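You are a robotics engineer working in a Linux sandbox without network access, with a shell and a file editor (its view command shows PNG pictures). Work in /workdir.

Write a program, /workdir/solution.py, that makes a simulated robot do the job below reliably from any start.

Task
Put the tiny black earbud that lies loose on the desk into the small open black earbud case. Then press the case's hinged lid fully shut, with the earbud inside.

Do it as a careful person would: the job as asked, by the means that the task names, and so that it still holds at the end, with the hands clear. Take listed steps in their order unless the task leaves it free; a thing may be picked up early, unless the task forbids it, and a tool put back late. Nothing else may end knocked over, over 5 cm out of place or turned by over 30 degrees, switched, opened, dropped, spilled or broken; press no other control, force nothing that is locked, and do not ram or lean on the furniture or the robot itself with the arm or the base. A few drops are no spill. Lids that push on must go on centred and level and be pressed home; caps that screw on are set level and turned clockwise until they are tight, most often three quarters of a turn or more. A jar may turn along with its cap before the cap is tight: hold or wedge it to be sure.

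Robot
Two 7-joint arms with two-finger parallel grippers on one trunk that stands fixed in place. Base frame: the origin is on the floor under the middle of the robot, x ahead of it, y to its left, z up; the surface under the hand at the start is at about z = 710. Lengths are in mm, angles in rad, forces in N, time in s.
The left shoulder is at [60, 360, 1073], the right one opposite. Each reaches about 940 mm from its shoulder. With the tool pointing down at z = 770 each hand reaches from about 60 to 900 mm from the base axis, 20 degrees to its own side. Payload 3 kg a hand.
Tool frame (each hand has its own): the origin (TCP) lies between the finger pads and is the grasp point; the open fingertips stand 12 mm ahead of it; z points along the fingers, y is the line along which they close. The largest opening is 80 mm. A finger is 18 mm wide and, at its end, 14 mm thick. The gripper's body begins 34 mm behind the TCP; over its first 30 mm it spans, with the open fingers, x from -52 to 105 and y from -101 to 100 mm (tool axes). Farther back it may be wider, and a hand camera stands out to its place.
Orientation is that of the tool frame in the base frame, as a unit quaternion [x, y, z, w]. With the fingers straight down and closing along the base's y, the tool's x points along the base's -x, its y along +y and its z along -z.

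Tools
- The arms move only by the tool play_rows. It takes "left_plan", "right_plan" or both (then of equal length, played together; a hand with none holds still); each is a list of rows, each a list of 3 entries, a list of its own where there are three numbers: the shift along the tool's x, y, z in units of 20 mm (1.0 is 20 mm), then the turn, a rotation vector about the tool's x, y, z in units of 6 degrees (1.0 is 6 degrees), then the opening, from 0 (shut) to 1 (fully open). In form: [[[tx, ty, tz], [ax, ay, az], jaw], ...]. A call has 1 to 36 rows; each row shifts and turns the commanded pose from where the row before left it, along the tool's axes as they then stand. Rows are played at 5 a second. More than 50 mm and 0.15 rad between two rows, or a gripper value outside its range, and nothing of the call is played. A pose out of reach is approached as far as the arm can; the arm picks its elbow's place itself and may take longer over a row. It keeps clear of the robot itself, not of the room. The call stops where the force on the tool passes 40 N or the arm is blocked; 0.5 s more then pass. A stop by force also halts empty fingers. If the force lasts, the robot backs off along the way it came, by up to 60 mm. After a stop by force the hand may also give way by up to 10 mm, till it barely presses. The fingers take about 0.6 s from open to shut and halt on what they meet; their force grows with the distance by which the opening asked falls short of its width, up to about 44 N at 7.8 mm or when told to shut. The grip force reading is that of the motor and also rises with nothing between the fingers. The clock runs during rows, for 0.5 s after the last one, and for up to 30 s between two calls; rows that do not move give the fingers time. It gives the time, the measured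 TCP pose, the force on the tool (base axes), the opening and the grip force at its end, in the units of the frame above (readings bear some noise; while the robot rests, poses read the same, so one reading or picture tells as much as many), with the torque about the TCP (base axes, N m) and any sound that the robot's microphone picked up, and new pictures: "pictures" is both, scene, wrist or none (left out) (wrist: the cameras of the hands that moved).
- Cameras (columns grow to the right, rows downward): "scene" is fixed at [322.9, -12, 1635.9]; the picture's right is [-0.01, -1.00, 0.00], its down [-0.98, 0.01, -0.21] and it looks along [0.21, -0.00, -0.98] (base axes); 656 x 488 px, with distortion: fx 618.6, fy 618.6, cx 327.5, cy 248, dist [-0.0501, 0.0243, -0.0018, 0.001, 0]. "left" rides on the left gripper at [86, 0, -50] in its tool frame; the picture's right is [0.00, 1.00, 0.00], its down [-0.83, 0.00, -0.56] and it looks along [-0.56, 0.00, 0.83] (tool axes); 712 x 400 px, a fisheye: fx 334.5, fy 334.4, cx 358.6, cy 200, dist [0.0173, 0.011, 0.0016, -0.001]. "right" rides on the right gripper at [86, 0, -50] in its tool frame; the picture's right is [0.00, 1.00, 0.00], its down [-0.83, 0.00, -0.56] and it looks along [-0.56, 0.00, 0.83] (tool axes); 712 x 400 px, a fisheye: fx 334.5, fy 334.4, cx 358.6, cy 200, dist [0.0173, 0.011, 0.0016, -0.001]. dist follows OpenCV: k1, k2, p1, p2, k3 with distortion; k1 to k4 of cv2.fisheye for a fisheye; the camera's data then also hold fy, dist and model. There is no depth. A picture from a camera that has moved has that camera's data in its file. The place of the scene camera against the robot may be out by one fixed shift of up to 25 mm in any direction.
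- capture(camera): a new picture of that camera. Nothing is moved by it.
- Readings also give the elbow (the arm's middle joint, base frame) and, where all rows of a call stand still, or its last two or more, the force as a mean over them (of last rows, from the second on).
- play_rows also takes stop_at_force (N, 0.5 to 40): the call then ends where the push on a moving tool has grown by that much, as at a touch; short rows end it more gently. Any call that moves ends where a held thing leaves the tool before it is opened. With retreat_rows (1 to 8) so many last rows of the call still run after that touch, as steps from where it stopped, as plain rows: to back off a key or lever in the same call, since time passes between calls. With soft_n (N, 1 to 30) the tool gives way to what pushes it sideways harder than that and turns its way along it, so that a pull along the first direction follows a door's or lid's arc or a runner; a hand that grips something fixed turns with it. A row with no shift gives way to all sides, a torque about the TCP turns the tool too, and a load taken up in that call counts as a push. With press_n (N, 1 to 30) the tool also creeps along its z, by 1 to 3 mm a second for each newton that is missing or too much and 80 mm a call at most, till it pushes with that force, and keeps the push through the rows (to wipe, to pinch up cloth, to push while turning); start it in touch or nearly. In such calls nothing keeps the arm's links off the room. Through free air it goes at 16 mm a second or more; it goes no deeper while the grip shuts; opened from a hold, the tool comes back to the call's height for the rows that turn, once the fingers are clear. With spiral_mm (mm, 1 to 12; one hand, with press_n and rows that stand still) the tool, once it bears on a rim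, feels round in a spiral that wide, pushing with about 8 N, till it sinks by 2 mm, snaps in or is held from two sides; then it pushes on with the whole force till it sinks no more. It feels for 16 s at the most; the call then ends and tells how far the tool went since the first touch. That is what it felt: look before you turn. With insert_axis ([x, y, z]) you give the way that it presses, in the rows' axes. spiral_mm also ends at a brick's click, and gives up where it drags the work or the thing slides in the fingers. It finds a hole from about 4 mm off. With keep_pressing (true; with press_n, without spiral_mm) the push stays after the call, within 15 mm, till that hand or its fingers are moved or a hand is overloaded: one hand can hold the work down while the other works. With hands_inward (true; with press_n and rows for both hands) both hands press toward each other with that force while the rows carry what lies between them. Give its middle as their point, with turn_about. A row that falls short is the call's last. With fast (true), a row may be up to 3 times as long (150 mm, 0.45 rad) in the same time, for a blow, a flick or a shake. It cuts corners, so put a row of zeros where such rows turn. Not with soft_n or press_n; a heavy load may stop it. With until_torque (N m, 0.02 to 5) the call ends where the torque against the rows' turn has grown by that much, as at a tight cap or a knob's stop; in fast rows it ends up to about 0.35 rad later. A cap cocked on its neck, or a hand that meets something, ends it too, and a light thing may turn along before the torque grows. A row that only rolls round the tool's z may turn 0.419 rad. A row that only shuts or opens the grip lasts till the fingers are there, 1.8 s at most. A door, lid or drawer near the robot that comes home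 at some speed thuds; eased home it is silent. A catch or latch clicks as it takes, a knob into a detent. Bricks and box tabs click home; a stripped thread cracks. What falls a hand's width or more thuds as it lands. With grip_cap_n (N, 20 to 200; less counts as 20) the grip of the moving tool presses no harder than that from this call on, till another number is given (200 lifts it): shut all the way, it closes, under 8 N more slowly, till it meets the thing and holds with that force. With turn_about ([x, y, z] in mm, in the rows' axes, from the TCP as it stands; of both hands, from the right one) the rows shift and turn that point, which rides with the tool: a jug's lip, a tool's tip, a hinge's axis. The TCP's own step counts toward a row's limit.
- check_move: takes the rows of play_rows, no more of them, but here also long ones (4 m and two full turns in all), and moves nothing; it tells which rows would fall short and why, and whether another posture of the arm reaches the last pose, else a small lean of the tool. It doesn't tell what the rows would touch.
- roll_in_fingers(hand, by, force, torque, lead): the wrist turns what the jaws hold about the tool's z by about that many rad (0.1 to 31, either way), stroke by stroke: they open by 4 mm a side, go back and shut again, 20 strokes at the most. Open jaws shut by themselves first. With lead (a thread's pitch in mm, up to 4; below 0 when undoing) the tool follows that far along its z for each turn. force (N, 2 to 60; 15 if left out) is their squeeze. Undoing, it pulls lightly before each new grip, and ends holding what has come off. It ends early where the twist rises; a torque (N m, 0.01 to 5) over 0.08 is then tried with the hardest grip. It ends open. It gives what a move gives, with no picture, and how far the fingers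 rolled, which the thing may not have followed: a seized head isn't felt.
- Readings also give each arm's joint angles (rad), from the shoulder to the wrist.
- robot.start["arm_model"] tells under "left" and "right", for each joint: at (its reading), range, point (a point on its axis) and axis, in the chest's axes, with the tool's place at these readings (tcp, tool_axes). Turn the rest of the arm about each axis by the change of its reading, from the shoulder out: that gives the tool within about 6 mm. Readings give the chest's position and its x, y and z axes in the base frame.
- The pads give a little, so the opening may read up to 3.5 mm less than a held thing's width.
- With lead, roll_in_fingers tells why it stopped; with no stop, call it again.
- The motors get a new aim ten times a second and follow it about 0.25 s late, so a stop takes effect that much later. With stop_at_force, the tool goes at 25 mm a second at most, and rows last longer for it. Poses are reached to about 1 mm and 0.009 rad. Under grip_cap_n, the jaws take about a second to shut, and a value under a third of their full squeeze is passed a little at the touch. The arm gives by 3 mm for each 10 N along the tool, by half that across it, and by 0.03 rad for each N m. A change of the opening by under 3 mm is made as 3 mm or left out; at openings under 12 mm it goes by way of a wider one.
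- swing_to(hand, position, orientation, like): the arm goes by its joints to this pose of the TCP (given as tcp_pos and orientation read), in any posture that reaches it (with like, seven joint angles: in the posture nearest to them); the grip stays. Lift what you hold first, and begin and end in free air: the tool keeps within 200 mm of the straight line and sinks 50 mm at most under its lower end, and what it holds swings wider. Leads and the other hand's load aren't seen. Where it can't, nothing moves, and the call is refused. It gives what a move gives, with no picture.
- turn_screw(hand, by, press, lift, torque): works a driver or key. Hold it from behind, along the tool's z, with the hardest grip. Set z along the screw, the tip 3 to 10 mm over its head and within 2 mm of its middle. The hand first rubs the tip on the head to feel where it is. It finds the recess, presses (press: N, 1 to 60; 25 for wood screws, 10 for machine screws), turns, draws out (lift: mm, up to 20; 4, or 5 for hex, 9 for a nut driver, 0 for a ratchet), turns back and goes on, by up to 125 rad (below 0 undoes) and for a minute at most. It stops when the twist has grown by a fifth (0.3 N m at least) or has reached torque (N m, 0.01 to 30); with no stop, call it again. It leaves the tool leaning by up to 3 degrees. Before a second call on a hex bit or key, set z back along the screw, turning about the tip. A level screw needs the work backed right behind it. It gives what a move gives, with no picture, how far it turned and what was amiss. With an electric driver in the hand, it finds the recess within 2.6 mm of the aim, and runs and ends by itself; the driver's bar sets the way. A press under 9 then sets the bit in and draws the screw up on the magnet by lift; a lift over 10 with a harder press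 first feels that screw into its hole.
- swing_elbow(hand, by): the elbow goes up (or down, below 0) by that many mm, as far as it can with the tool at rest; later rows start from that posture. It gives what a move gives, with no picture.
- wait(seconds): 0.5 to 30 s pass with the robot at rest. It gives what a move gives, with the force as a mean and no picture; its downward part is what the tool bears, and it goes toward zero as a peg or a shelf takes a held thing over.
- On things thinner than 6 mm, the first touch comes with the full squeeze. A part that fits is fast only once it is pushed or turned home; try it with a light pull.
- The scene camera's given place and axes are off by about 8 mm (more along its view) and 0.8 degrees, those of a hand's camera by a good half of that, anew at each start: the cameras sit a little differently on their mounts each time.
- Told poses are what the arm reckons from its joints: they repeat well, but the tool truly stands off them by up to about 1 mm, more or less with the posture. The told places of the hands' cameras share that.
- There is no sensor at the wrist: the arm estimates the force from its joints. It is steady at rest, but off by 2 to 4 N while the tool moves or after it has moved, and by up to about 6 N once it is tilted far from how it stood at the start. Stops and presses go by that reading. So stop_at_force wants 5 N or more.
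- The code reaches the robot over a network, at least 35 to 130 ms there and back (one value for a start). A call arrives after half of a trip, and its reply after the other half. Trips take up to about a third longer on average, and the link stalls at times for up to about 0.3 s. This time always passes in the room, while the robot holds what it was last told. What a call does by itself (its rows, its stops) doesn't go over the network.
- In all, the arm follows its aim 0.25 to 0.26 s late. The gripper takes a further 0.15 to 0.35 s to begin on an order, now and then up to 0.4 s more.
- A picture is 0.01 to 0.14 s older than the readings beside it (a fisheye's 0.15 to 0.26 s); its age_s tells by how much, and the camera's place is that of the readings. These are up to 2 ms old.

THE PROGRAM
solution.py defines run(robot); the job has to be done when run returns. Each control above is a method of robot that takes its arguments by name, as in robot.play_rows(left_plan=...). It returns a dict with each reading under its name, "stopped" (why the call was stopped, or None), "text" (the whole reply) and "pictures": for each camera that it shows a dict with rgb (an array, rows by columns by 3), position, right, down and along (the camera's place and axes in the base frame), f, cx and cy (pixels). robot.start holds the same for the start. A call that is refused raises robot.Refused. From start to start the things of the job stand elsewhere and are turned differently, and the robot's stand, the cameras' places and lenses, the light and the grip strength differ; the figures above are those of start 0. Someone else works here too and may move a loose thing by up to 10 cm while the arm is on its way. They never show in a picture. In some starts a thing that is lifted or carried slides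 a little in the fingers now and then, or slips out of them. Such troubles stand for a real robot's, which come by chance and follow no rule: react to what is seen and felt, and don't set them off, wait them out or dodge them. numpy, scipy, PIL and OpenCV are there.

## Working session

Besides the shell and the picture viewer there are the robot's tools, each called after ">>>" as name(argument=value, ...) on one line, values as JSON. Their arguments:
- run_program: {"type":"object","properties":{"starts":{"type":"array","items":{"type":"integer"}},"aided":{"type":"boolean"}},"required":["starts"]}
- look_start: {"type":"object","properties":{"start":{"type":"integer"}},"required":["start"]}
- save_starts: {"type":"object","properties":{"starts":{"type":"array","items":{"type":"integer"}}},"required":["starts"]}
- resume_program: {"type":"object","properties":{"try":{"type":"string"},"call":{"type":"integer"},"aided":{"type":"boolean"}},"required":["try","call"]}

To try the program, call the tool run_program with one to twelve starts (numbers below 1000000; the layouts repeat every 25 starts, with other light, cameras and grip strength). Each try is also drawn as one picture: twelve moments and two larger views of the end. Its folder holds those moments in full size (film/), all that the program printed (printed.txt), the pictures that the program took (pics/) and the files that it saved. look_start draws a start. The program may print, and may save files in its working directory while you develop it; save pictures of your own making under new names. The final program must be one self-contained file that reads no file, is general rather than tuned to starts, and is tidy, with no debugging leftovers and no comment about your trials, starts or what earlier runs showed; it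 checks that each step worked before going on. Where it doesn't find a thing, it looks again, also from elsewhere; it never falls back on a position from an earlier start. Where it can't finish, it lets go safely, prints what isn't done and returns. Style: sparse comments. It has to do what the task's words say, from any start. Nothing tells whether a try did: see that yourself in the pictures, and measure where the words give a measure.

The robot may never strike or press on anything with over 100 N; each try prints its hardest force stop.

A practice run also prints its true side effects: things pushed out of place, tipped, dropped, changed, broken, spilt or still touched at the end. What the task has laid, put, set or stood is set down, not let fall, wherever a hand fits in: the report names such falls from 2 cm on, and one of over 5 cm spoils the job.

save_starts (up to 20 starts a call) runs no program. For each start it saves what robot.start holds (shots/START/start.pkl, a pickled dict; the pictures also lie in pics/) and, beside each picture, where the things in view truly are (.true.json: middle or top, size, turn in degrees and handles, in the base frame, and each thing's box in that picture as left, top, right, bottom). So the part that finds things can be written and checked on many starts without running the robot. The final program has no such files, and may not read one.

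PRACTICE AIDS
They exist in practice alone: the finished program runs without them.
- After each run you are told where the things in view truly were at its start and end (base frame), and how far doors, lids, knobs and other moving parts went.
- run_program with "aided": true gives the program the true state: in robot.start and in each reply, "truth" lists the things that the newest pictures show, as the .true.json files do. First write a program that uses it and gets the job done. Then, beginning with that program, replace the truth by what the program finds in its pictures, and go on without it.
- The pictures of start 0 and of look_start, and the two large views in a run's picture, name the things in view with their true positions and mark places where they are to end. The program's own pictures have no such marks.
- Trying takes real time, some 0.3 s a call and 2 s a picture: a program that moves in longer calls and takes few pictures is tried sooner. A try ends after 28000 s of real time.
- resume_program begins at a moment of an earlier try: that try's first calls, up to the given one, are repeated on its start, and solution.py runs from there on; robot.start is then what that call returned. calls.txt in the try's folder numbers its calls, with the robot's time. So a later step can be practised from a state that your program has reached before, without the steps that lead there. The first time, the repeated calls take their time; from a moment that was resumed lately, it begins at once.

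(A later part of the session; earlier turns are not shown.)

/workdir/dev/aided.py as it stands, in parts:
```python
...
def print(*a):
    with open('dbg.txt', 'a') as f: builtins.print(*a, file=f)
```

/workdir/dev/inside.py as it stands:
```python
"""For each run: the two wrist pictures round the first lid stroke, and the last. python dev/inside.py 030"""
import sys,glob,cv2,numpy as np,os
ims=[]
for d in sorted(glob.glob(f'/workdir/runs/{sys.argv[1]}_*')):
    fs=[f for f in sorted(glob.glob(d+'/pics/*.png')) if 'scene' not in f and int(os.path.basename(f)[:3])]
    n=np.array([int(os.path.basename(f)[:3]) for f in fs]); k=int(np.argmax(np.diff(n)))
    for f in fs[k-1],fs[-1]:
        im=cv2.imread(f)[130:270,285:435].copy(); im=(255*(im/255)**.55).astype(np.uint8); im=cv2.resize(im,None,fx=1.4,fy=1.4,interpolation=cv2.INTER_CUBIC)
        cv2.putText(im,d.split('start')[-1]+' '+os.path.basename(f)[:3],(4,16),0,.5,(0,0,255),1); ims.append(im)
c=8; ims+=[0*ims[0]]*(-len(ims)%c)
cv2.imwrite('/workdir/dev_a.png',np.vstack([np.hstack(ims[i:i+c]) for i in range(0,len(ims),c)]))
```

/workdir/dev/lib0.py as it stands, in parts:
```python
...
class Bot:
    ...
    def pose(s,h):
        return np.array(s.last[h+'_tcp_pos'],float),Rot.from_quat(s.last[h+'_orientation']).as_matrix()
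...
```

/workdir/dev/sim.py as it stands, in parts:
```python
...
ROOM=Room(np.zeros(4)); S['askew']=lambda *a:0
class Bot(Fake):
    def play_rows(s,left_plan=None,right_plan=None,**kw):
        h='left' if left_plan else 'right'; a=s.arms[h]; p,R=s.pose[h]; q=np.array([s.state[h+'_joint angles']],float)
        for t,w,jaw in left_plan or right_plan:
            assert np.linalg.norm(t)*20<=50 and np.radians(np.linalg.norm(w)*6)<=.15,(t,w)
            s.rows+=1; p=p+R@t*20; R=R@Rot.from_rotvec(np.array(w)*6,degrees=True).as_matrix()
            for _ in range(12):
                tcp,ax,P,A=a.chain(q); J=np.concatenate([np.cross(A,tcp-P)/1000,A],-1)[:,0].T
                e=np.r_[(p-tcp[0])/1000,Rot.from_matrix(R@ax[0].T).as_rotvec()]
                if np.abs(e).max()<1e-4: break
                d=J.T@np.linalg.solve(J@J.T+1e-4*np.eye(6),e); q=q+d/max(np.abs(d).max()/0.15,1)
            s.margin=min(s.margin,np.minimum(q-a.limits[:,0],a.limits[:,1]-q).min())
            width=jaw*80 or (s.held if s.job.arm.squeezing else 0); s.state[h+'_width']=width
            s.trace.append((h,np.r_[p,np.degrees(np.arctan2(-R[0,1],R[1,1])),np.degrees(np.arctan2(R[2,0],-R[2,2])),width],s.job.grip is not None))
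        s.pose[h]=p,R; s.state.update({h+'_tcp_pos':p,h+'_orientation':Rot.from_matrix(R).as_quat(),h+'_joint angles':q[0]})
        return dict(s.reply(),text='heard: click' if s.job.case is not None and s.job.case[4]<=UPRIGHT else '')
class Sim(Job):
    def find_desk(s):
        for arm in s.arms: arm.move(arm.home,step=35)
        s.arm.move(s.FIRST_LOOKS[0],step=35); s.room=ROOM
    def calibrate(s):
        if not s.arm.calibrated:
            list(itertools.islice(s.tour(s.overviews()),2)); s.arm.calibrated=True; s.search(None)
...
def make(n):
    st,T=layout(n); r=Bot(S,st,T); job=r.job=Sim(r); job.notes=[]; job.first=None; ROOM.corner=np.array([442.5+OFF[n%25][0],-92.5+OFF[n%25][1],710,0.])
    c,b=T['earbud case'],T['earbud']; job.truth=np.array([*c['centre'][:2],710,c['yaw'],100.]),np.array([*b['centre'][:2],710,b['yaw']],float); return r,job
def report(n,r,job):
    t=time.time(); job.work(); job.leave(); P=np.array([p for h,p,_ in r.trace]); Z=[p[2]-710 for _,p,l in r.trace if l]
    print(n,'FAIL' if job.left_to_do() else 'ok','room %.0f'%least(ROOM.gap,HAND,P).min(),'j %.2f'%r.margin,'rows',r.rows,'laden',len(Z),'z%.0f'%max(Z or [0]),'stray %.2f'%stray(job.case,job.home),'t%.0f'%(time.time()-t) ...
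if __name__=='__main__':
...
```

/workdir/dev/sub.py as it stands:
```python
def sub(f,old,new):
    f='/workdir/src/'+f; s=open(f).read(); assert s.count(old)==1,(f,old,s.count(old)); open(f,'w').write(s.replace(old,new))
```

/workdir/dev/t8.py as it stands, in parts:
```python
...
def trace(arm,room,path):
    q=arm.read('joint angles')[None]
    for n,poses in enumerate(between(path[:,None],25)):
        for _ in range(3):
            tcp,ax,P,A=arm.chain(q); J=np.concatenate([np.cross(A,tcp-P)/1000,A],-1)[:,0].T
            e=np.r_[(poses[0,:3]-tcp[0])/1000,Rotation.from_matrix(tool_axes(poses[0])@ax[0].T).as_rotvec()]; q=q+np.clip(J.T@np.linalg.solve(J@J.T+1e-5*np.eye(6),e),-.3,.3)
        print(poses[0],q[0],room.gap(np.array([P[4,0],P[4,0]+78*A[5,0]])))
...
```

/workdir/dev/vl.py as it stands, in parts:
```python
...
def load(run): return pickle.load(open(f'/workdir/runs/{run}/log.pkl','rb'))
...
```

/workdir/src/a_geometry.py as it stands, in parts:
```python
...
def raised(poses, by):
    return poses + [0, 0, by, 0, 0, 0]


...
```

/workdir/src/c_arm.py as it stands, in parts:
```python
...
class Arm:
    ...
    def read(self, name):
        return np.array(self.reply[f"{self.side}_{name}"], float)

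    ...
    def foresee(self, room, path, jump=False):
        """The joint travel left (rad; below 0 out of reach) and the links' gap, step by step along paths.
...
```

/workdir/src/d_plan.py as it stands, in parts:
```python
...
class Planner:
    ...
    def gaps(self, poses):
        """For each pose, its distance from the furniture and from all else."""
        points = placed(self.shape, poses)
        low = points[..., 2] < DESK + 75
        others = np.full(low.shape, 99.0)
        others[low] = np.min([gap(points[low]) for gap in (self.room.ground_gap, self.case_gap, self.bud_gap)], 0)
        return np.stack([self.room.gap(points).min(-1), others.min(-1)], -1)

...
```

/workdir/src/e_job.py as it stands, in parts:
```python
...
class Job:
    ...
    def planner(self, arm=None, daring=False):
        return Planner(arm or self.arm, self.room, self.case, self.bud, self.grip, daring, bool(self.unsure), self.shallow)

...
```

View /workdir/dev_a.png

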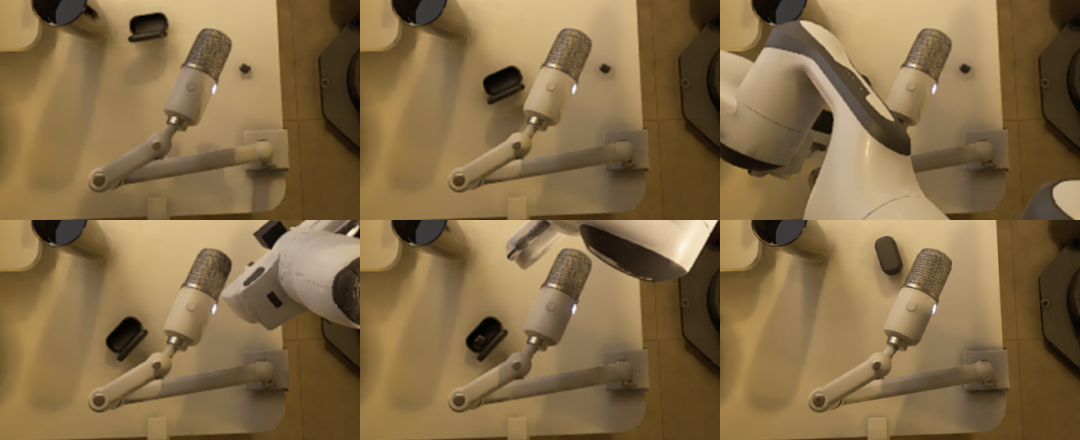

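```bash
cd /workdir/dev; cat > z10.py <<'E'
from sim import *
import sys
x,y,a=map(float,sys.argv[1:4])
r,job=make(2); c,b=job.truth; job.first=c.copy(); job.truth=np.array([x,y,710,a,0.]),None
job.find_desk(); job.calibrate()
job.stowed=job.latched=True; job.picks=1
report(2,r,job); print(job.case,job.home)
E
timeout 400 python z10.py 577 -18 107 & timeout 400 python z10.py 650 90 45; wait
```

```text
2 ok room 11 j 0.35 rows 450 laden 0 z0 stray 0.63 t45 carry[p-12 r11 lid0 o80 108mm 30deg] carryL[p48 r14 lid0 o58 118mm -68deg] carryL[p48 r24 lid0 o58 104mm 19deg]
[605.  -65.7 710.   26.    0. ] [613. -41. 710.   7. 100.]
2 ok room 11 j 0.32 rows 239 laden 0 z0 stray 0.70 t79 carry[p0 r11 lid0 o58 100mm -40deg] carry[p-24 r21 lid0 o80 82mm -70deg]
[581.5 -56.2 710.   -3.    0. ] [613. -41. 710.   7. 100.]
```

```bash
cd /workdir/dev; ls ../runs/063_start802/pics | grep png | tr '\n' ' '; python - <<'E'
import cv2,numpy as np,json,glob,os
fs=sorted(glob.glob('/workdir/runs/063_start802/pics/*.png'))
fs=[f for f in fs if 135<int(os.path.basename(f)[:3])<190]
ims=[]
for f in fs:
    j=json.load(open(f[:-4]+'.json'))
    print(os.path.basename(f),np.round(j['position']),np.round(j['along'],2),np.round(j['right'],2))
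    im=cv2.imread(f); im=(255*(im/255)**.6).astype(np.uint8); im=cv2.resize(im,None,fx=.55,fy=.55,interpolation=cv2.INTER_AREA)
    cv2.putText(im,os.path.basename(f),(4,16),0,.5,(0,0,255),1); ims.append(im)
c=3; ims+=[0*ims[0]]*(-len(ims)%c)
cv2.imwrite('/workdir/dev_a.png',np.vstack([np.hstack(ims[i:i+c]) for i in range(0,len(ims),c)]))
E
```

```text
000_left.png 000_right.png 000_scene.png 006_right.png 010_right.png 014_right.png 018_right.png 024_right.png 030_left.png 034_left.png 038_left.png 045_left.png 049_left.png 056_left.png 060_left.png 066_left.png 071_left.png 078_left.png 086_left.png 090_left.png 102_left.png 106_left.png 115_left.png 122_left.png 126_left.png 129_left.png 132_left.png 136_left.png 139_left.png 142_left.png 146_left.png 149_left.png 162_left.png 165_left.png 172_left.png 175_left.png 179_left.png 182_left.png 188_right.png 199_right.png 202_right.png 213_right.png 218_right.png 224_right.png 229_right.png 136_left.png [306.  34. 860.] [ 0.86  0.15 -0.5 ] [-0.17  0.99 -0.  ]
139_left.png [ 568. -166.  910.] [ 0.33  0.56 -0.76] [-0.87  0.5  -0.  ]
142_left.png [ 470. -181.  981.] [ 0.26 -0.   -0.96] [-0.  1. -0.]
146_left.png [533. -88. 982.] [-0.28  0.32 -0.9 ] [-0.76 -0.64  0.  ]
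149_left.png [692. 206. 870.] [-0.01 -0.28 -0.96] [ 1.   -0.07  0.  ]
162_left.png [649. 169. 970.] [ 0.01 -0.21 -0.98] [1.   0.02 0.  ]
165_left.png [704. 182. 860.] [-0.07 -0.28 -0.96] [ 0.97 -0.23 -0.  ]
172_left.png [646. 173. 970.] [ 0.   -0.22 -0.98] [ 1.    0.03 -0.  ]
175_left.png [619. 155. 935.] [ 0.13 -0.17 -0.98] [0.8  0.59 0.  ]
179_left.png [ 414.  -31. 1099.] [ 0.24 -0.   -0.97] [ 0.  1. -0.]
182_left.png [ 521. -190.  976.] [ 0.    0.56 -0.83] [-1.  0. -0.]
188_right.png [725.  53. 785.] [-0.6   0.51 -0.61] [-0.65 -0.76 -0.  ]
```

View /workdir/dev_a.png

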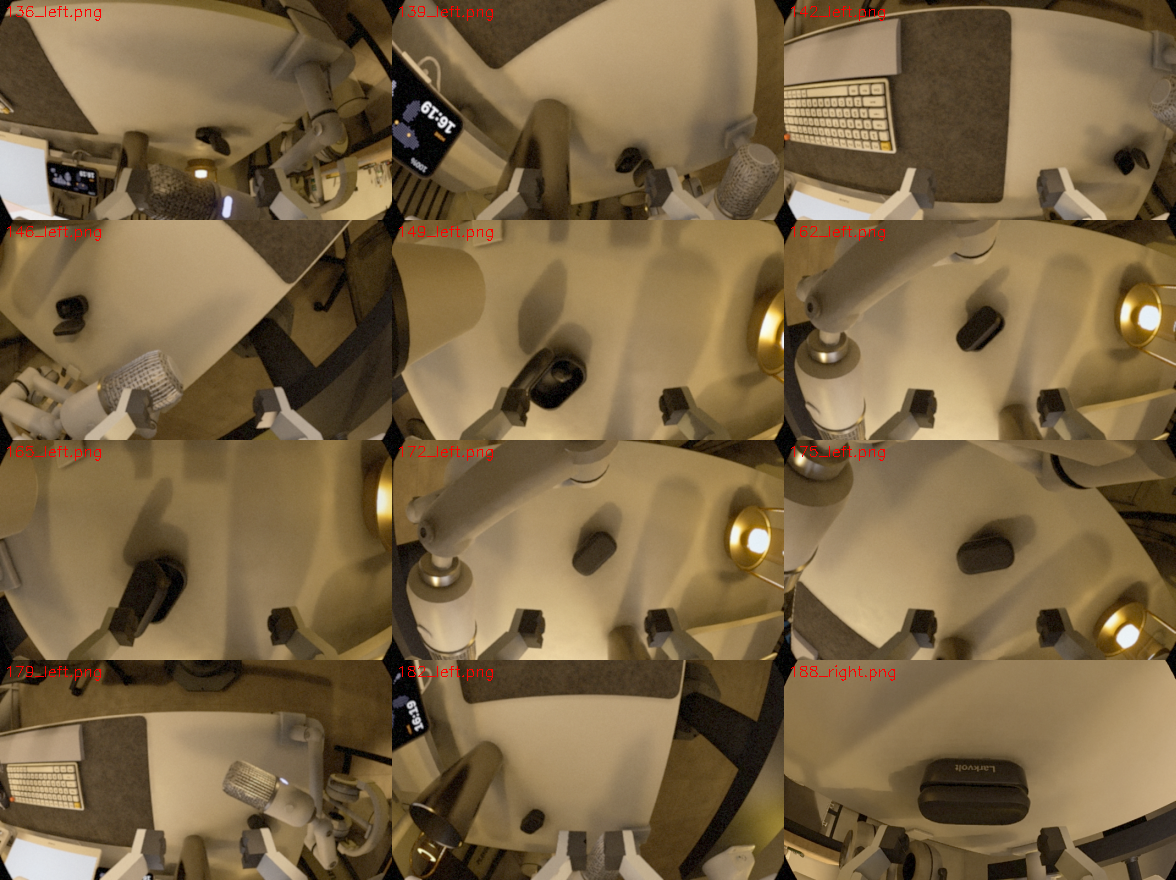

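```bash
cd /workdir/dev; cat mc.py; cat build.sh; cat sub.py
```

```text
"""Offline runs with the case (or earbud) nudged at random: python mc.py seed0 seed1 [bud]"""
from sim import *
import io,contextlib,traceback
_shut=Job.shut
def shut(s):
    up=s.case[4]>UPRIGHT; _shut(s)
    if up: s.case[:2]+=heading(s.case[3]+90)*s.rng.uniform(2,13); s.case[3]+=s.rng.normal()*7
Job.shut=shut
for seed in (range(int(sys.argv[1]),int(sys.argv[2])) if ',' not in sys.argv[1] else map(int,filter(None,sys.argv[1].split(',')))):
    rng=np.random.default_rng(seed); n=seed%25; r,job=make(n); job.rng=rng; case,bud=job.truth; job.first=case.copy(); S['RANDOM']=np.random.default_rng(0)
    thing=bud if 'bud' in sys.argv else case; t0=thing.copy()
    while True:
        thing[:2]=t0[:2]+heading(rng.uniform(0,360))*rng.uniform(45,100); thing[3]=t0[3]+rng.uniform(-25,25); R=38 if thing is case else 12
        if ROOM.from_edge(thing[:3])>R and ROOM.mat_gap(thing[:3]+[0,0,1])>R-10 and ROOM.gap(thing[None,:3]+[0,0,15])[0]>R and np.linalg.norm(case[:2]-bud[:2])>55: break
    print('seed',seed,(thing[:2]-ROOM.corner[:2]+[442.5,-92.5]).round(),'%.0f'%thing[3],end=' | ')
    out=io.StringIO()
    try:
        with contextlib.redirect_stdout(out): report(n,r,job)
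    except Exception: print(traceback.format_exc()[-600:])
    L=out.getvalue().splitlines(); print(L[-1] if L else '',*sorted(set(l[14:] for l in L[:-1])),flush=True)
#!/bin/bash
cd /workdir
case $1 in
 aided) cat src/a_geometry.py src/c_arm.py src/d_plan.py src/e_job.py dev/aided.py > solution.py;;
 rec) cat src/a_geometry.py src/b_vision.py src/c_arm.py src/d_plan.py src/e_job.py dev/rec.py > solution.py;;
 inject) cat src/a_geometry.py src/b_vision.py src/c_arm.py src/d_plan.py src/e_job.py dev/rec.py dev/inject.py > solution.py;;
 final) cat src/a_geometry.py src/b_vision.py src/c_arm.py src/d_plan.py src/e_job.py > solution.py;;
esac
wc -l solution.py
def sub(f,old,new):
    f='/workdir/src/'+f; s=open(f).read(); assert s.count(old)==1,(f,old,s.count(old)); open(f,'w').write(s.replace(old,new))
```

```bash
cd /workdir/dev; python -c "
from sub import sub
sub('e_job.py','if self.regrips > 1:','if self.regrips > 4:')"; python inside.py 063; (timeout 1500 python mc.py 2000 2025 > mc_a.txt 2>&1 &) ; (timeout 1500 python mc.py 2002,2027,2052,2077,2102,2127,2021,2046,2071,2096,2121,2146,2152,2177 > mc_b.txt 2>&1 &) ; sleep 1
```

```text
(no output)
```

View /workdir/dev_a.png

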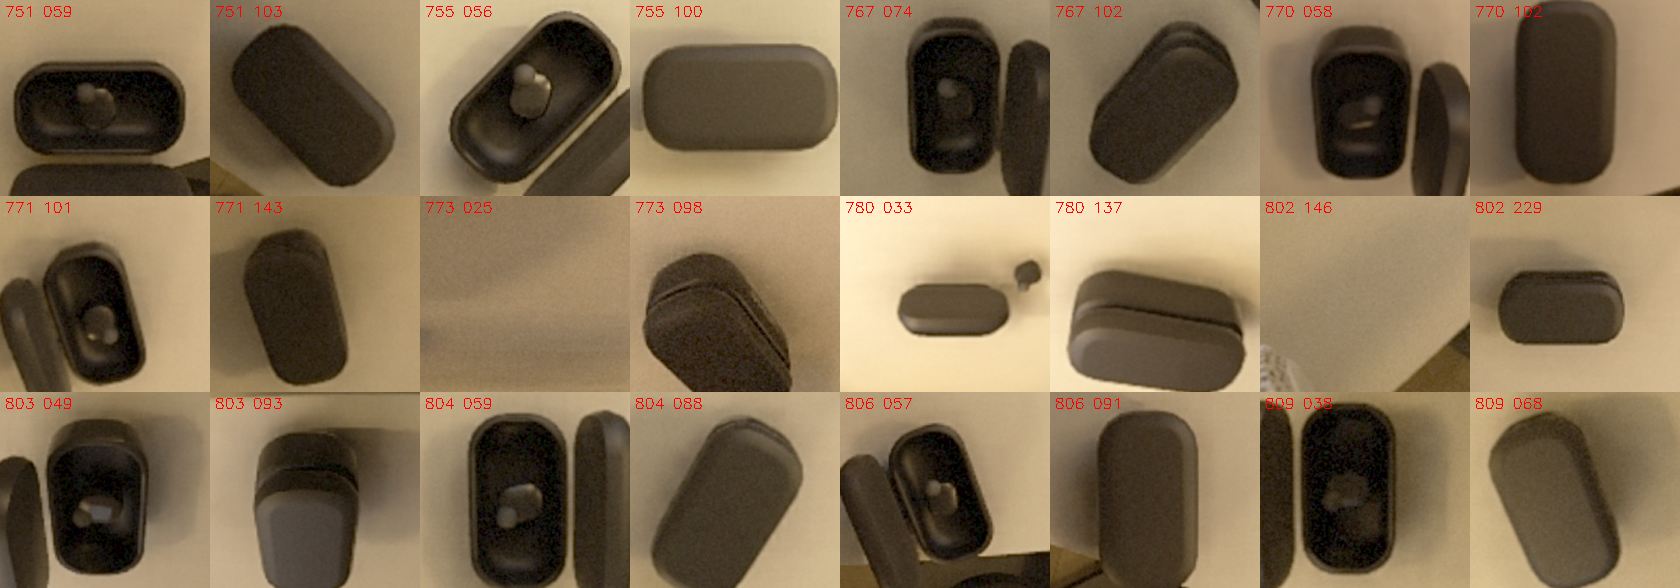

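```bash
cd /workdir/dev; python - <<'E'
import cv2,numpy as np,json,glob,os
ims=[]
for s in (773,780):
  for f in sorted(glob.glob(f'/workdir/runs/063_start{s}/pics/*.png'))[6:]:
    im=cv2.imread(f)[110:290,270:450].copy(); im=(255*(im/255)**.55).astype(np.uint8); im=cv2.resize(im,None,fx=.8,fy=.8,interpolation=cv2.INTER_AREA)
    cv2.putText(im,f'{s} '+os.path.basename(f)[:5],(4,16),0,.5,(0,0,255),1); ims.append(im)
c=10; ims+=[0*ims[0]]*(-len(ims)%c)
cv2.imwrite('/workdir/dev_a.png',np.vstack([np.hstack(ims[i:i+c]) for i in range(0,len(ims),c)]))
E
sed -n 14,50p ../runs/063_start773/calls.txt | tr '\n' ';'
```

```text
14 57.7 s capture;15 58.8 s play_rows;16 61.0 s play_rows;17 67.6 s play_rows;18 69.5 s play_rows;19 70.6 s wait;20 70.7 s capture;21 81.5 s play_rows;22 83.2 s play_rows;23 84.3 s wait;24 84.4 s capture;25 85.6 s play_rows;26 87.0 s play_rows;27 88.1 s wait;28 89.5 s play_rows;29 96.7 s play_rows;30 98.5 s play_rows;31 100.8 s play_rows;32 102.4 s play_rows;33 108.0 s play_rows;34 109.2 s wait;35 109.2 s capture;36 128.3 s play_rows;37 129.4 s wait;38 129.5 s capture;39 130.6 s play_rows;40 132.6 s play_rows;41 137.2 s play_rows;42 138.8 s play_rows;43 139.9 s wait;44 140.0 s capture;45 148.0 s play_rows;46 149.1 s wait;47 149.2 s capture;48 150.4 s play_rows;49 151.8 s play_rows;50 153.8 s play_rows;
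```

View /workdir/dev_a.png

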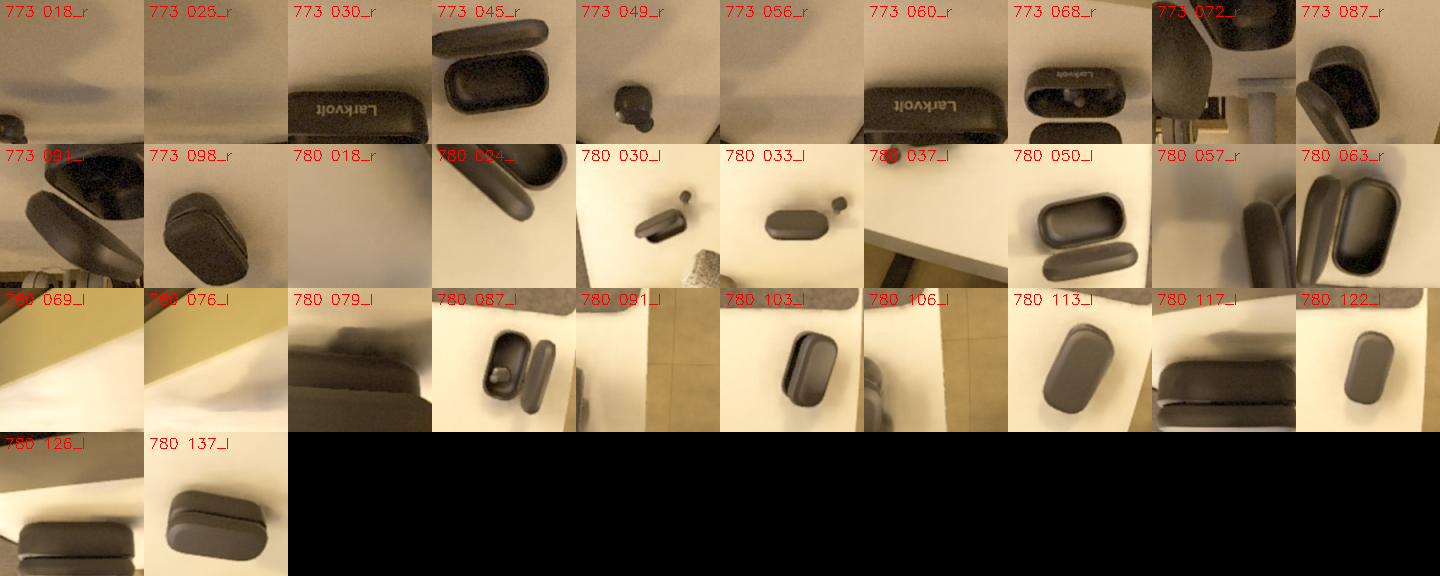

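```bash
cd /workdir/dev; sleep 570; cut -c1-420 mc_a.txt mc_b.txt
```

```text
seed 2000 [487. -52.] 109 | 0 ok room 20 j 0.34 rows 347 laden 36 z51 stray 0.00 t31 grip[p6 r20 o46 d7] put[p6 r25 fall3 tilt0 ac0 y-90] shut[p0 r43] shut[p0 r65] carry[p-12 r26 lid0 o58 89mm 26deg]
seed 2001 [585.  96.] 71 | 1 ok room 3 j 0.14 rows 697 laden 35 z48 stray 0.70 t363 drawL[p48 r11 90mm] gripL[p12 r67 o46 d3] putL[p12 r19 fall18 tilt0 ac-0 y-90] shutL[p0 r20] shutL[p18 r25] carryL[p42 r22 lid0 o58 67mm -6deg] carryL[p42 r24 lid0 o58 0mm -30deg] carry[p-24 r4 lid0 o58 138mm 11deg]
seed 2002 [711.  77.] -10 | 2 ok room 11 j 0.15 rows 499 laden 52 z45 stray 0.85 t74 carry[p6 r11 lid100 o30 71mm 30deg] draw[p-30 r19 60mm] grip[p-30 r19 o80 d10] LAY grip[p0 r24 o46 d-12] put[p0 r18 fall18 tilt0 ac-2 y100] shut[p0 r28] shut[p0 r28]
seed 2003 [582.  64.] 161 | 3 ok room 14 j 0.34 rows 443 laden 39 z55 stray 0.70 t37 draw[p18 r13 75mm] grip[p-24 r27 o46 d12] put[p-24 r18 fall18 tilt0 ac-2 y-80] shut[p-12 r21] shut[p-12 r23] carry[p-24 r15 lid0 o80 116mm 34deg]
seed 2004 [534. -15.] 195 | 4 ok room 22 j 0.34 rows 359 laden 45 z50 stray 0.28 t12 grip[p-18 r22 o64 d25] put[p-18 r34 fall14 tilt0 ac-0 y-90] shut[p0 r24] shut[p0 r26] carry[p-24 r25 lid0 o58 70mm -22deg]
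seed 2005 [583. -33.] 111 | 5 ok room 9 j 0.19 rows 385 laden 54 z61 stray 0.85 t19 grip[p-36 r9 o80 d27] LAY grip[p-36 r48 o46 d0] put[p-42 r14 fall31 tilt-6 ac-0 y-90] shut[p-36 r31] shut[p-36 r42]
seed 2006 [536.  53.] 38 | 6 ok room 17 j 0.25 rows 319 laden 21 z47 stray 0.39 t15 draw[p30 r22 60mm] grip[p36 r39 o46 d0] put[p36 r20 fall8 tilt0 ac-0 y-90] shut[p-18 r23] shut[p-30 r22]
seed 2007 [621.  36.] -147 | 7 ok room 8 j 0.13 rows 414 laden 37 z113 stray 0.55 t38 draw[p42 r26 60mm] gripL[p6 r8 o64 d-32] putL[p6 r27 fall18 tilt0 ac-2 y110] shutL[p6 r22] shutL[p0 r33]
seed 2002 [711.  77.] -10 | 2 ok room 11 j 0.15 rows 499 laden 52 z45 stray 0.85 t95 carry[p6 r11 lid100 o30 71mm 30deg] draw[p-30 r19 60mm] grip[p-30 r19 o80 d10] LAY grip[p0 r24 o46 d-12] put[p0 r18 fall18 tilt0 ac-2 y100] shut[p0 r28] shut[p0 r28]
seed 2027 [593.  10.] 17 | 2 ok room 14 j 0.21 rows 438 laden 57 z47 stray 0.52 t17 grip[p-30 r19 o80 d10] LAY grip[p-12 r23 o46 d0] put[p-18 r17 fall3 tilt-6 ac0 y90] shut[p-30 r22] shut[p-18 r23] carry[p-24 r20 lid0 o80 55mm -14deg]
seed 2052 [604.  68.] 5 | 2 ok room 13 j 0.13 rows 554 laden 48 z49 stray 0.63 t26 draw[p-18 r13 60mm] grip[p-30 r19 o80 d10] put[p-30 r20 fall11 tilt0 ac-2 y80] shut[p12 r22] shut[p12 r23] carryL[p42 r21 lid0 o80 53mm 9deg]
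seed 2077 [682.  88.] 13 | 2 ok room 9 j 0.20 rows 533 laden 54 z46 stray 0.82 t44 draw[p48 r9 75mm] draw[p-30 r24 30mm] grip[p-30 r19 o80 d10] LAY grip[p0 r22 o46 d-6] put[p0 r24 fall11 tilt0 ac-0 y100] shut[p0 r27] shut[p0 r23]
seed 2102 [691.  46.] 24 | 2 ok room 9 j 0.36 rows 547 laden 56 z52 stray 0.63 t53 carry[p0 r9 lid100 o80 34mm 0deg] draw[p-24 r22 45mm] grip[p24 r10 o80 d-2] put[p24 r15 fall18 tilt0 ac-2 y100] shut[p0 r25] shut[p0 r38] carry[p12 r22 lid0 o80 12mm -10deg]
seed 2127 [579.  19.] -9 | 2 ok room 12 j 0.19 rows 389 laden 45 z51 stray 0.33 t15 grip[p-30 r19 o80 d10] put[p-30 r16 fall11 tilt0 ac-2 y80] shut[p24 r21] shut[p24 r24] carry[p-24 r12 lid0 o80 81mm 3deg]
seed 2021 [691.  10.] -40 | 21 ok room 4 j 0.12 rows 616 laden 24 z47 stray 0.70 t240 draw[p-24 r26 30mm] grip[p-12 r74 o46 d4] put[p-24 r15 fall3 tilt-12 ac0 y90] shut[p18 r23] shut[p18 r24] carryL[p48 r10 lid0 o80 130mm -15deg] carryL[p-24 r4 lid0 o58 200mm -10deg]
```

```bash
cd /workdir/dev; sleep 560; tail -n +9 mc_a.txt | cut -c1-420; tail -n +8 mc_b.txt | cut -c1-420
```

```text
seed 2008 [604.  75.] 152 | 8 ok room 10 j 0.31 rows 460 laden 62 z53 stray 0.70 t81 draw[p-24 r14 150mm] grip[p36 r26 o46 d3] put[p36 r20 fall11 tilt0 ac-2 y-100] shut[p0 r32] shut[p0 r35] carry[p-24 r10 lid0 o58 101mm 42deg]
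seed 2009 [591.  78.] 195 | 9 ok room 11 j 0.13 rows 493 laden 26 z47 stray 0.76 t31 carry[p66 r22 lid100 o80 114mm -30deg] gripL[p-18 r11 o64 d10] putL[p-18 r43 fall18 tilt0 ac0 y-100] shutL[p24 r21] shutL[p0 r27]
seed 2010 [478. 109.] -43 | 10 ok room 12 j 0.12 rows 448 laden 35 z49 stray 0.63 t16 grip[p-18 r64 o46 d8] put[p-30 r14 fall3 tilt-12 ac0 y90] shut[p-18 r19] shut[p-18 r23] carryL[p48 r11 lid0 o80 68mm 15deg]
seed 2011 [524.  68.] -162 | 11 ok room 12 j 0.17 rows 382 laden 26 z85 stray 0.70 t53 draw[p-30 r25 75mm] grip[p-24 r22 o46 d3] put[p-24 r12 fall18 tilt0 ac-2 y-100] shut[p-24 r25] shut[p-24 r25] carry[p-24 r13 lid0 o58 107mm -14deg]
seed 2012 [568.  -1.] -112 | 12 ok room 16 j 0.26 rows 359 laden 26 z47 stray 0.00 t14 grip[p-18 r25 o46 d1] put[p-18 r20 fall14 tilt0 ac-0 y-90] shut[p0 r22] shut[p-18 r24] carry[p-18 r23 lid0 o58 48mm 18deg]
seed 2013 [543.  49.] -62 | 13 ok room 18 j 0.28 rows 324 laden 31 z48 stray 0.83 t17 draw[p-24 r22 60mm] grip[p-18 r24 o46 d5] put[p-30 r19 fall3 tilt-12 ac-0 y90] shut[p-36 r27] shut[p-36 r23]
seed 2014 [578.  23.] -24 | 14 FAIL room 15 j 0.13 rows 447 laden 99 z47 stray 1.67 t23 grip[p0 r28 o46 d25] LAY grip[p12 r28 o46 d0] LAY grip[p12 r28 o46 d0] LAY grip[p12 r28 o46 d0] LAY grip[p-18 r27 o46 d6] put[p-18 r15 fall18 tilt0 ac0 y90] shut[p-42 r18] hand is not drawn back. no safe way to draw the hand back.
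seed 2015 [488.  64.] -152 | 15 ok room 12 j 0.16 rows 497 laden 60 z57 stray 0.00 t18 grip[p36 r15 o80 d-20] put[p36 r12 fall18 tilt0 ac-2 y-80] shut[p48 r21] shut[p36 r23] carryL[p-30 r23 lid0 o58 45mm -15deg]
seed 2046 [645. 129.] -45 | 21 ok room 6 j 0.34 rows 631 laden 34 z45 stray 0.70 t254 draw[p18 r9 30mm] draw[p-18 r8 30mm] draw[p-24 r8 75mm] grip[p6 r52 o46 d10] put[p6 r23 fall18 tilt0 ac0 y80] shut[p0 r25] shut[p0 r22] carry[p6 r13 lid0 o80 83mm -19deg] carry[p-12 r6 lid0 o58 155mm 79deg]
seed 2071 [628. 123.] -26 | 21 ok room 9 j 0.19 rows 750 laden 73 z123 stray 0.70 t56 draw[p-18 r15 105mm] draw[p-6 r18 30mm] grip[p-6 r67 o46 d10] LAY draw[p12 r11 30mm] grip[p6 r34 o46 d0] put[p6 r24 fall14 tilt0 ac-2 y-80] shut[p6 r20] shut[p0 r22] carryL[p12 r9 lid0 o80 51mm -32deg]
seed 2096 [743. 186.] -51 | 21 ok room 9 j 0.18 rows 741 laden 52 z171 stray 0.52 t66 draw[p12 r15 30mm] draw[p12 r9 45mm] draw[p6 r16 30mm] drawL[p18 r10 30mm] gripL[p12 r37 o46 d4] putL[p12 r14 fall18 tilt0 ac-2 y-70] shutL[p0 r20] shutL[p-6 r21] carry[p6 r9 lid0 o58 82mm -4deg]
seed 2121 [631. 115.] -52 | 21 ok room 8 j 0.20 rows 635 laden 61 z172 stray 0.63 t48 draw[p12 r10 30mm] draw[p6 r8 120mm] grip[p-12 r74 o46 d4] put[p-12 r21 fall14 tilt0 ac0 y-80] shut[p-12 r20] shut[p0 r21] carry[p6 r11 lid0 o58 23mm -11deg]
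seed 2146 [738. 153.] -65 | 21 ok room 8 j 0.19 rows 689 laden 61 z154 stray 0.70 t80 draw[p12 r12 30mm] draw[p6 r17 30mm] draw[p6 r8 30mm] draw[p6 r10 30mm] grip[p-6 r67 o46 d10] put[p-6 r29 fall18 tilt0 ac-2 y-110] shut[p0 r22] shut[p0 r28] carryL[p18 r10 lid0 o58 61mm 32deg]
seed 2152 [678. -61.] 20 | 2 ok room 12 j 0.21 rows 436 laden 57 z47 stray 0.28 t23 grip[p-30 r19 o80 d10] LAY grip[p-12 r23 o46 d0] put[p-12 r12 fall18 tilt0 ac-2 y70] shut[p-18 r24] shut[p-24 r24] carry[p0 r23 lid0 o58 54mm -3deg]
seed 2177 [705.  92.] 19 | 2 ok room 8 j 0.20 rows 647 laden 61 z46 stray 0.70 t59 carry[p6 r10 lid100 o80 30mm -15deg] draw[p48 r8 45mm] grip[p36 r20 o64 d10] LAY grip[p6 r22 o46 d6] put[p6 r18 fall18 tilt0 ac-2 y110] shut[p0 r17] shut[p-12 r15] carry[p-6 r10 lid0 o58 9mm 3deg]
```

```bash
cd /workdir/dev; tail -n +17 mc_a.txt | cut -c1-420; sed -e 's/^    out=io.StringIO()/    import pickle; out=io.StringIO()/' mc.py > /dev/null; cat > z12.py <<'E'
import sys; sys.argv=['mc.py','2014,']
src=open('mc.py').read().replace("with contextlib.redirect_stdout(out): report(n,r,job)","report(n,r,job)")
exec(src)
arm=job.arm; print(arm.side,arm.pose,job.case,job.home); print(arm.read('joint angles').round(2)); print(arm.limits.T.round(2))
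pl=job.planner()
print('gaps',pl.gaps(arm.pose[None]))
print('foresee here',arm.foresee(ROOM,arm.pose[None,None])[...,0])
for dz in (10,30,60): print(dz,arm.foresee(ROOM,raised(arm.pose,dz)[None,None])[...,0].round(2).tolist())
for h,p,l in r.trace[-40::3]: print(p)
E
timeout 500 python z12.py
```

```text
seed 2014 [578.  23.] -24 | Trying again: no safe way to draw the hand back.
Trying again: no safe way to draw the hand back.
Trying again: no safe way to draw the hand back.
Trying again: no safe way to draw the hand back.
Trying again: no safe way to draw the hand back.
Not done: the hand is not drawn back.
14 FAIL room 15 j 0.13 rows 447 laden 99 z47 stray 1.67 t41 grip[p0 r28 o46 d25] LAY grip[p12 r28 o46 d0] LAY grip[p12 r28 o46 d0] LAY grip[p12 r28 o46 d0] LAY grip[p-18 r27 o46 d6] put[p-18 r15 fall18 tilt0 ac0 y90] shut[p-42 r18]

right [320.9 -82.5 829.8  80.6 -13.   60. ] [331.5 -18.4 710.  -25.3  48. ] [415. -12. 710. -49. 100.]
[-0.1  0.5  1.   2.4  2.4 -0.4 -3. ]
[[-2.9 -1.7 -2.9  0.1 -2.9 -0.6 -3.6]
 [ 2.9  1.7  2.9  3.   2.9  3.1  2.1]]
gaps [[43. 99.]]
foresee here [[  0.1]
 [129.3]]
10 [[0.09], [137.51]]
30 [[0.08, 0.04], [141.53, 153.62]]
60 [[0.07, 0.02, -0.03], [145.65, 162.02, 174.06]]
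[335.2 -36.2 776.9  95.6 -42.    0. ]
[334.1 -38.7 775.7  95.6 -42.    0. ]
[333.  -41.1 774.3  95.6 -42.    0. ]
[333.  -41.1 788.2  95.6 -42.    0. ]
[329.  -54.9 802.1  90.6 -32.3  20. ]
[322.9 -75.6 822.9  83.1 -17.8  50. ]
[320.9 -82.5 829.8  80.6 -13.   60. ]
[320.9 -82.5 829.8  80.6 -13.   60. ]
[320.9 -82.5 829.8  80.6 -13.   60. ]
[320.9 -82.5 829.8  80.6 -13.   60. ]
[320.9 -82.5 829.8  80.6 -13.   60. ]
[320.9 -82.5 829.8  80.6 -13.   60. ]
[320.9 -82.5 829.8  80.6 -13.   60. ]
[320.9 -82.5 829.8  80.6 -13.   60. ]
```

```bash
cd /workdir/dev; pkill -f mc.py; tail -n +17 mc_a.txt | cut -c1-420; python - <<'E'
s=open('sim.py').read()
s=s.replace("            width=jaw*80 or","            s.q6=min(getattr(s,'q6',9),q[0,5])\n            width=jaw*80 or").replace("'j %.2f'%r.margin,","'j %.2f'%r.margin,'q6 %.2f'%r.q6,")
open('sim.py','w').write(s)
E
timeout 560 python sim.py 14 17 19 21 9 15 2 10 12 13 22 0 > ../sim_a.txt & timeout 560 python sim.py 1 3 4 5 6 7 8 11 16 18 20 23 24 > ../sim_b.txt; wait; cut -c1-260 ../sim_a.txt ../sim_b.txt
```

```text
14 ok room 16 j 0.14 q6 -0.34 rows 411 laden 44 z50 stray 0.52 t39 draw[p6 r20 60mm] grip[p6 r29 o46 d31] put[p-18 r16 fall1 tilt-24 ac2 y90] shut[p0 r21] shut[p0 r25] carry[p6 r24 lid0 o58 24mm -12deg]
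17 ok room 13 j 0.21 q6 -0.03 rows 354 laden 62 z49 stray 0.00 t12 grip[p42 r13 o64 d13] LAY grip[p0 r21 o80 d-6] put[p0 r21 fall18 tilt0 ac-2 y70] shut[p0 r30] shut[p0 r33]
19 ok room 10 j 0.28 q6 0.01 rows 419 laden 60 z148 stray 0.00 t15 grip[p-12 r21 o64 d28] put[p-12 r13 fall18 tilt0 ac-0 y100] shut[p6 r23] shut[p0 r21]
21 ok room 6 j 0.20 q6 -0.19 rows 477 laden 32 z48 stray 0.70 t50 draw[p6 r13 30mm] draw[p-24 r15 90mm] grip[p18 r31 o46 d4] put[p0 r16 fall1 tilt-18 ac-0 y90] shut[p0 r19] shut[p6 r25] carry[p-18 r7 lid0 o80 73mm 23deg]
9 ok room 11 j 0.35 q6 -0.04 rows 282 laden 29 z47 stray 0.00 t10 grip[p-18 r11 o64 d10] put[p-18 r21 fall18 tilt0 ac0 y-100] shut[p24 r26] shut[p24 r20]
15 ok room 16 j 0.11 q6 0.13 rows 284 laden 40 z76 stray 0.00 t15 grip[p24 r16 o80 d-14] put[p24 r22 fall18 tilt0 ac-0 y90] shut[p-12 r23] shut[p0 r29]
2 ok room 16 j 0.22 q6 -0.26 rows 388 laden 42 z47 stray 0.52 t23 draw[p-30 r23 60mm] grip[p-30 r19 o80 d10] put[p-30 r21 fall18 tilt0 ac0 y90] shut[p0 r26] shut[p0 r26] carry[p-24 r21 lid0 o80 32mm -12deg]
10 ok room 21 j 0.27 q6 -0.18 rows 263 laden 24 z47 stray 0.00 t7 grip[p-12 r57 o46 d8] put[p-18 r27 fall3 tilt-6 ac-0 y90] shut[p-42 r23] shut[p-18 r23]
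12 ok room 21 j 0.35 q6 0.09 rows 260 laden 36 z44 stray 0.00 t8 grip[p0 r73 o46 d1] put[p0 r21 fall11 tilt0 ac0 y80] shut[p0 r24] shut[p0 r22]
13 ok room 20 j 0.32 q6 0.03 rows 285 laden 33 z47 stray 0.00 t7 grip[p-18 r24 o46 d5] put[p-12 r21 fall1 tilt6 ac-2 y90] shut[p-36 r23] shut[p-12 r25]
22 ok room 16 j 0.21 q6 -0.36 rows 377 laden 35 z49 stray 0.70 t24 draw[p-30 r23 60mm] grip[p-12 r22 o46 d0] put[p-24 r27 fall3 tilt-12 ac0 y90] shut[p-30 r23] shut[p-36 r24] carry[p-24 r24 lid0 o58 24mm 10deg]
0 ok room 21 j 0.34 q6 0.21 rows 288 laden 39 z52 stray 0.00 t7 grip[p12 r27 o64 d-11] put[p12 r20 fall14 tilt0 ac0 y100] shut[p0 r23] shut[p-18 r25]
1 ok room 12 j 0.29 q6 -0.28 rows 445 laden 33 z46 stray 0.52 t66 draw[p48 r16 105mm] grip[p-12 r71 o46 d3] put[p-12 r26 fall14 tilt0 ac-0 y-80] shut[p-30 r23] shut[p-24 r23] carry[p-30 r12 lid0 o80 76mm 19deg]
3 ok room 17 j 0.28 q6 -0.30 rows 382 laden 26 z80 stray 0.00 t26 draw[p18 r23 60mm] grip[p-24 r62 o46 d0] put[p-24 r22 fall18 tilt0 ac-2 y-100] shut[p-30 r23] shut[p-24 r23] carry[p-24 r21 lid0 o58 51mm -22deg]
4 ok room 16 j 0.30 q6 -0.23 rows 338 laden 37 z76 stray 0.45 t22 draw[p24 r22 30mm] grip[p-18 r23 o46 d7] put[p-18 r19 fall14 tilt0 ac-0 y-90] shut[p-18 r22] shut[p-30 r24]
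5 ok room 5 j 0.24 q6 0.03 rows 575 laden 79 z55 stray 0.70 t41 draw[p42 r33 45mm] gripL[p-30 r5 o80 d-15] LAY gripL[p-24 r22 o80 d6] putL[p-24 r22 fall18 tilt0 ac-2 y-80] shutL[p36 r23] shutL[p-18 r23]
6 ok room 22 j 0.29 q6 -0.29 rows 260 laden 22 z48 stray 0.00 t5 grip[p-18 r60 o46 d0] put[p-30 r30 fall3 tilt-12 ac-0 y90] shut[p-30 r23] shut[p0 r22]
7 ok room 5 j 0.32 q6 0.36 rows 347 laden 63 z50 stray 0.00 t27 grip[p6 r7 o80 d-26] put[p6 r38 fall3 tilt0 ac0 y-90] shut[p0 r27] shut[p0 r33]
8 ok room 10 j 0.36 q6 0.08 rows 384 laden 29 z51 stray 0.70 t40 draw[p-30 r11 90mm] grip[p-12 r21 o80 d3] put[p-12 r21 fall14 tilt0 ac-0 y-80] shut[p-30 r22] shut[p-24 r26] carry[p-24 r9 lid0 o58 70mm 28deg]
11 ok room 14 j 0.22 q6 -0.35 rows 482 laden 65 z50 stray 0.70 t42 draw[p-42 r18 135mm] grip[p36 r25 o46 d3] put[p36 r24 fall11 tilt0 ac-2 y-80] shut[p0 r26] shut[p0 r23] carry[p-24 r14 lid0 o58 125mm -38deg]
16 ok room 11 j 0.23 q6 -0.23 rows 418 laden 45 z46 stray 0.70 t28 draw[p-48 r20 60mm] grip[p-12 r29 o46 d-0] put[p-12 r11 fall3 tilt0 ac-0 y90] shut[p-48 r25] shut[p-24 r22] carry[p-30 r22 lid0 o58 15mm -0deg]
18 ok room 18 j 0.14 q6 -0.11 rows 464 laden 58 z47 stray 0.52 t47 draw[p-36 r24 105mm] grip[p12 r21 o64 d19] put[p12 r19 fall18 tilt0 ac-0 y80] shut[p0 r23] shut[p0 r21] carry[p-24 r19 lid0 o58 72mm -30deg]
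20 ok room 12 j 0.35 q6 -0.18 rows 512 laden 39 z48 stray 0.70 t66 draw[p-18 r22 30mm] carry[p-36 r22 lid100 o80 111mm -15deg] grip[p-6 r26 o46 d9] put[p-6 r21 fall11 tilt0 ac-0 y-90] shut[p0 r31] shut[p0 r21] carry[p-24 r12 lid0 o80 109mm -5deg]
23 ok room 9 j 0.27 q6 -0.22 rows 389 laden 71 z50 stray 0.00 t22 grip[p-30 r9 o80 d-18] LAY grip[p-18 r31 o46 d-6] put[p-18 r22 fall3 tilt0 ac-2 y90] shut[p-36 r22] shut[p-36 r23]
24 ok room 24 j 0.33 q6 -0.08 rows 260 laden 31 z49 stray 0.00 t9 grip[p-24 r26 o64 d25] put[p-18 r69 fall1 tilt6 ac-2 y90] shut[p0 r35] shut[p0 r28]
```

```bash
cd /workdir; cat dev/rec.py | head -40; ls runs/*/log.pkl | wc -l
```

```text
# ---- dev: recording
import pickle, time
LOG = []
def dbg(*a):
    with open('dbg.txt', 'a') as f: print(*a, file=f)
np.set_printoptions(suppress=True, precision=2, linewidth=200)
def spy(name):
    f = globals()[name]
    def g(*a, **k):
        r = f(*a, **k); dbg('    ', name, len(LOG) - 1, r); return r
    globals()[name] = g
for n in ('find_case', 'find_bud', 'slip', 'filled', 'askew', 'calibrate'): spy(n)
class Tap:
    def __init__(s, robot): s.r, s.start, s.Refused, s.n, s.last = robot, robot.start, robot.Refused, 0, None
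    def __getattr__(s, name):
        def call(**k):
            s.n += 1; r = s.last = getattr(s.r, name)(**k)
            if r.get('stopped'): dbg('    STOP', s.n, r['stopped'], '|', r['text'][:400].replace('\n', ' / '))
            for l in r['text'].splitlines():
                if l.startswith('heard'): dbg('    ', l)
            return r
        return call
_look, _next, _go, _feel = Job.look, Job.next_step, Job.go, Job.feel
def look(self):
    v = _look(self); r = self.robot.last; T = {t['name']: t for t in r.get('truth') or []}
    LOG.append(dict(tag=self.step, cam=self.arm.side, pic=r['pictures'][self.arm.side], read={k: v for k, v in self.arm.reply.items() if k not in ('pictures', 'arm_model', 'truth')},
                    known={k: T.get(k) for k in ('earbud', 'earbud case', 'earbud case lid')}, corner=self.room and self.room.corner, laden=self.grip is not None, mount=self.arm.mount.copy(),
                    case=None if self.case is None else self.case.copy(), bud=None if self.bud is None else self.bud.copy()))
    if 'earbud case' in T and 'earbud case lid' in T: dbg('     truth', T['earbud case']['centre'], T['earbud case']['yaw'], T['earbud case lid']['now'], T.get('earbud', {}).get('centre'), T.get('earbud', {}).get('yaw'))
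    return v
def next_step(self):
    s = _next(self); self.step = s and s.__name__; dbg(self.step, 'call', self.robot.n, 'cpu %.0f' % time.process_time(), self.room and self.room.corner if self.step == 'calibrate' else ''); return s
def go(self, ranked):
    e = _go(self, ranked); dbg('   go', self.arm.side, e and ('%.0f' % e[0], e[1][-1].round(0))); return e
def feel(self, pose):
    r = _feel(self, pose); dbg('     feel %.1f' % r); return r
Job.look, Job.next_step, Job.go, Job.feel = look, next_step, go, feel
_play = Arm.play; MIC = {}; MOVES = []
84
```

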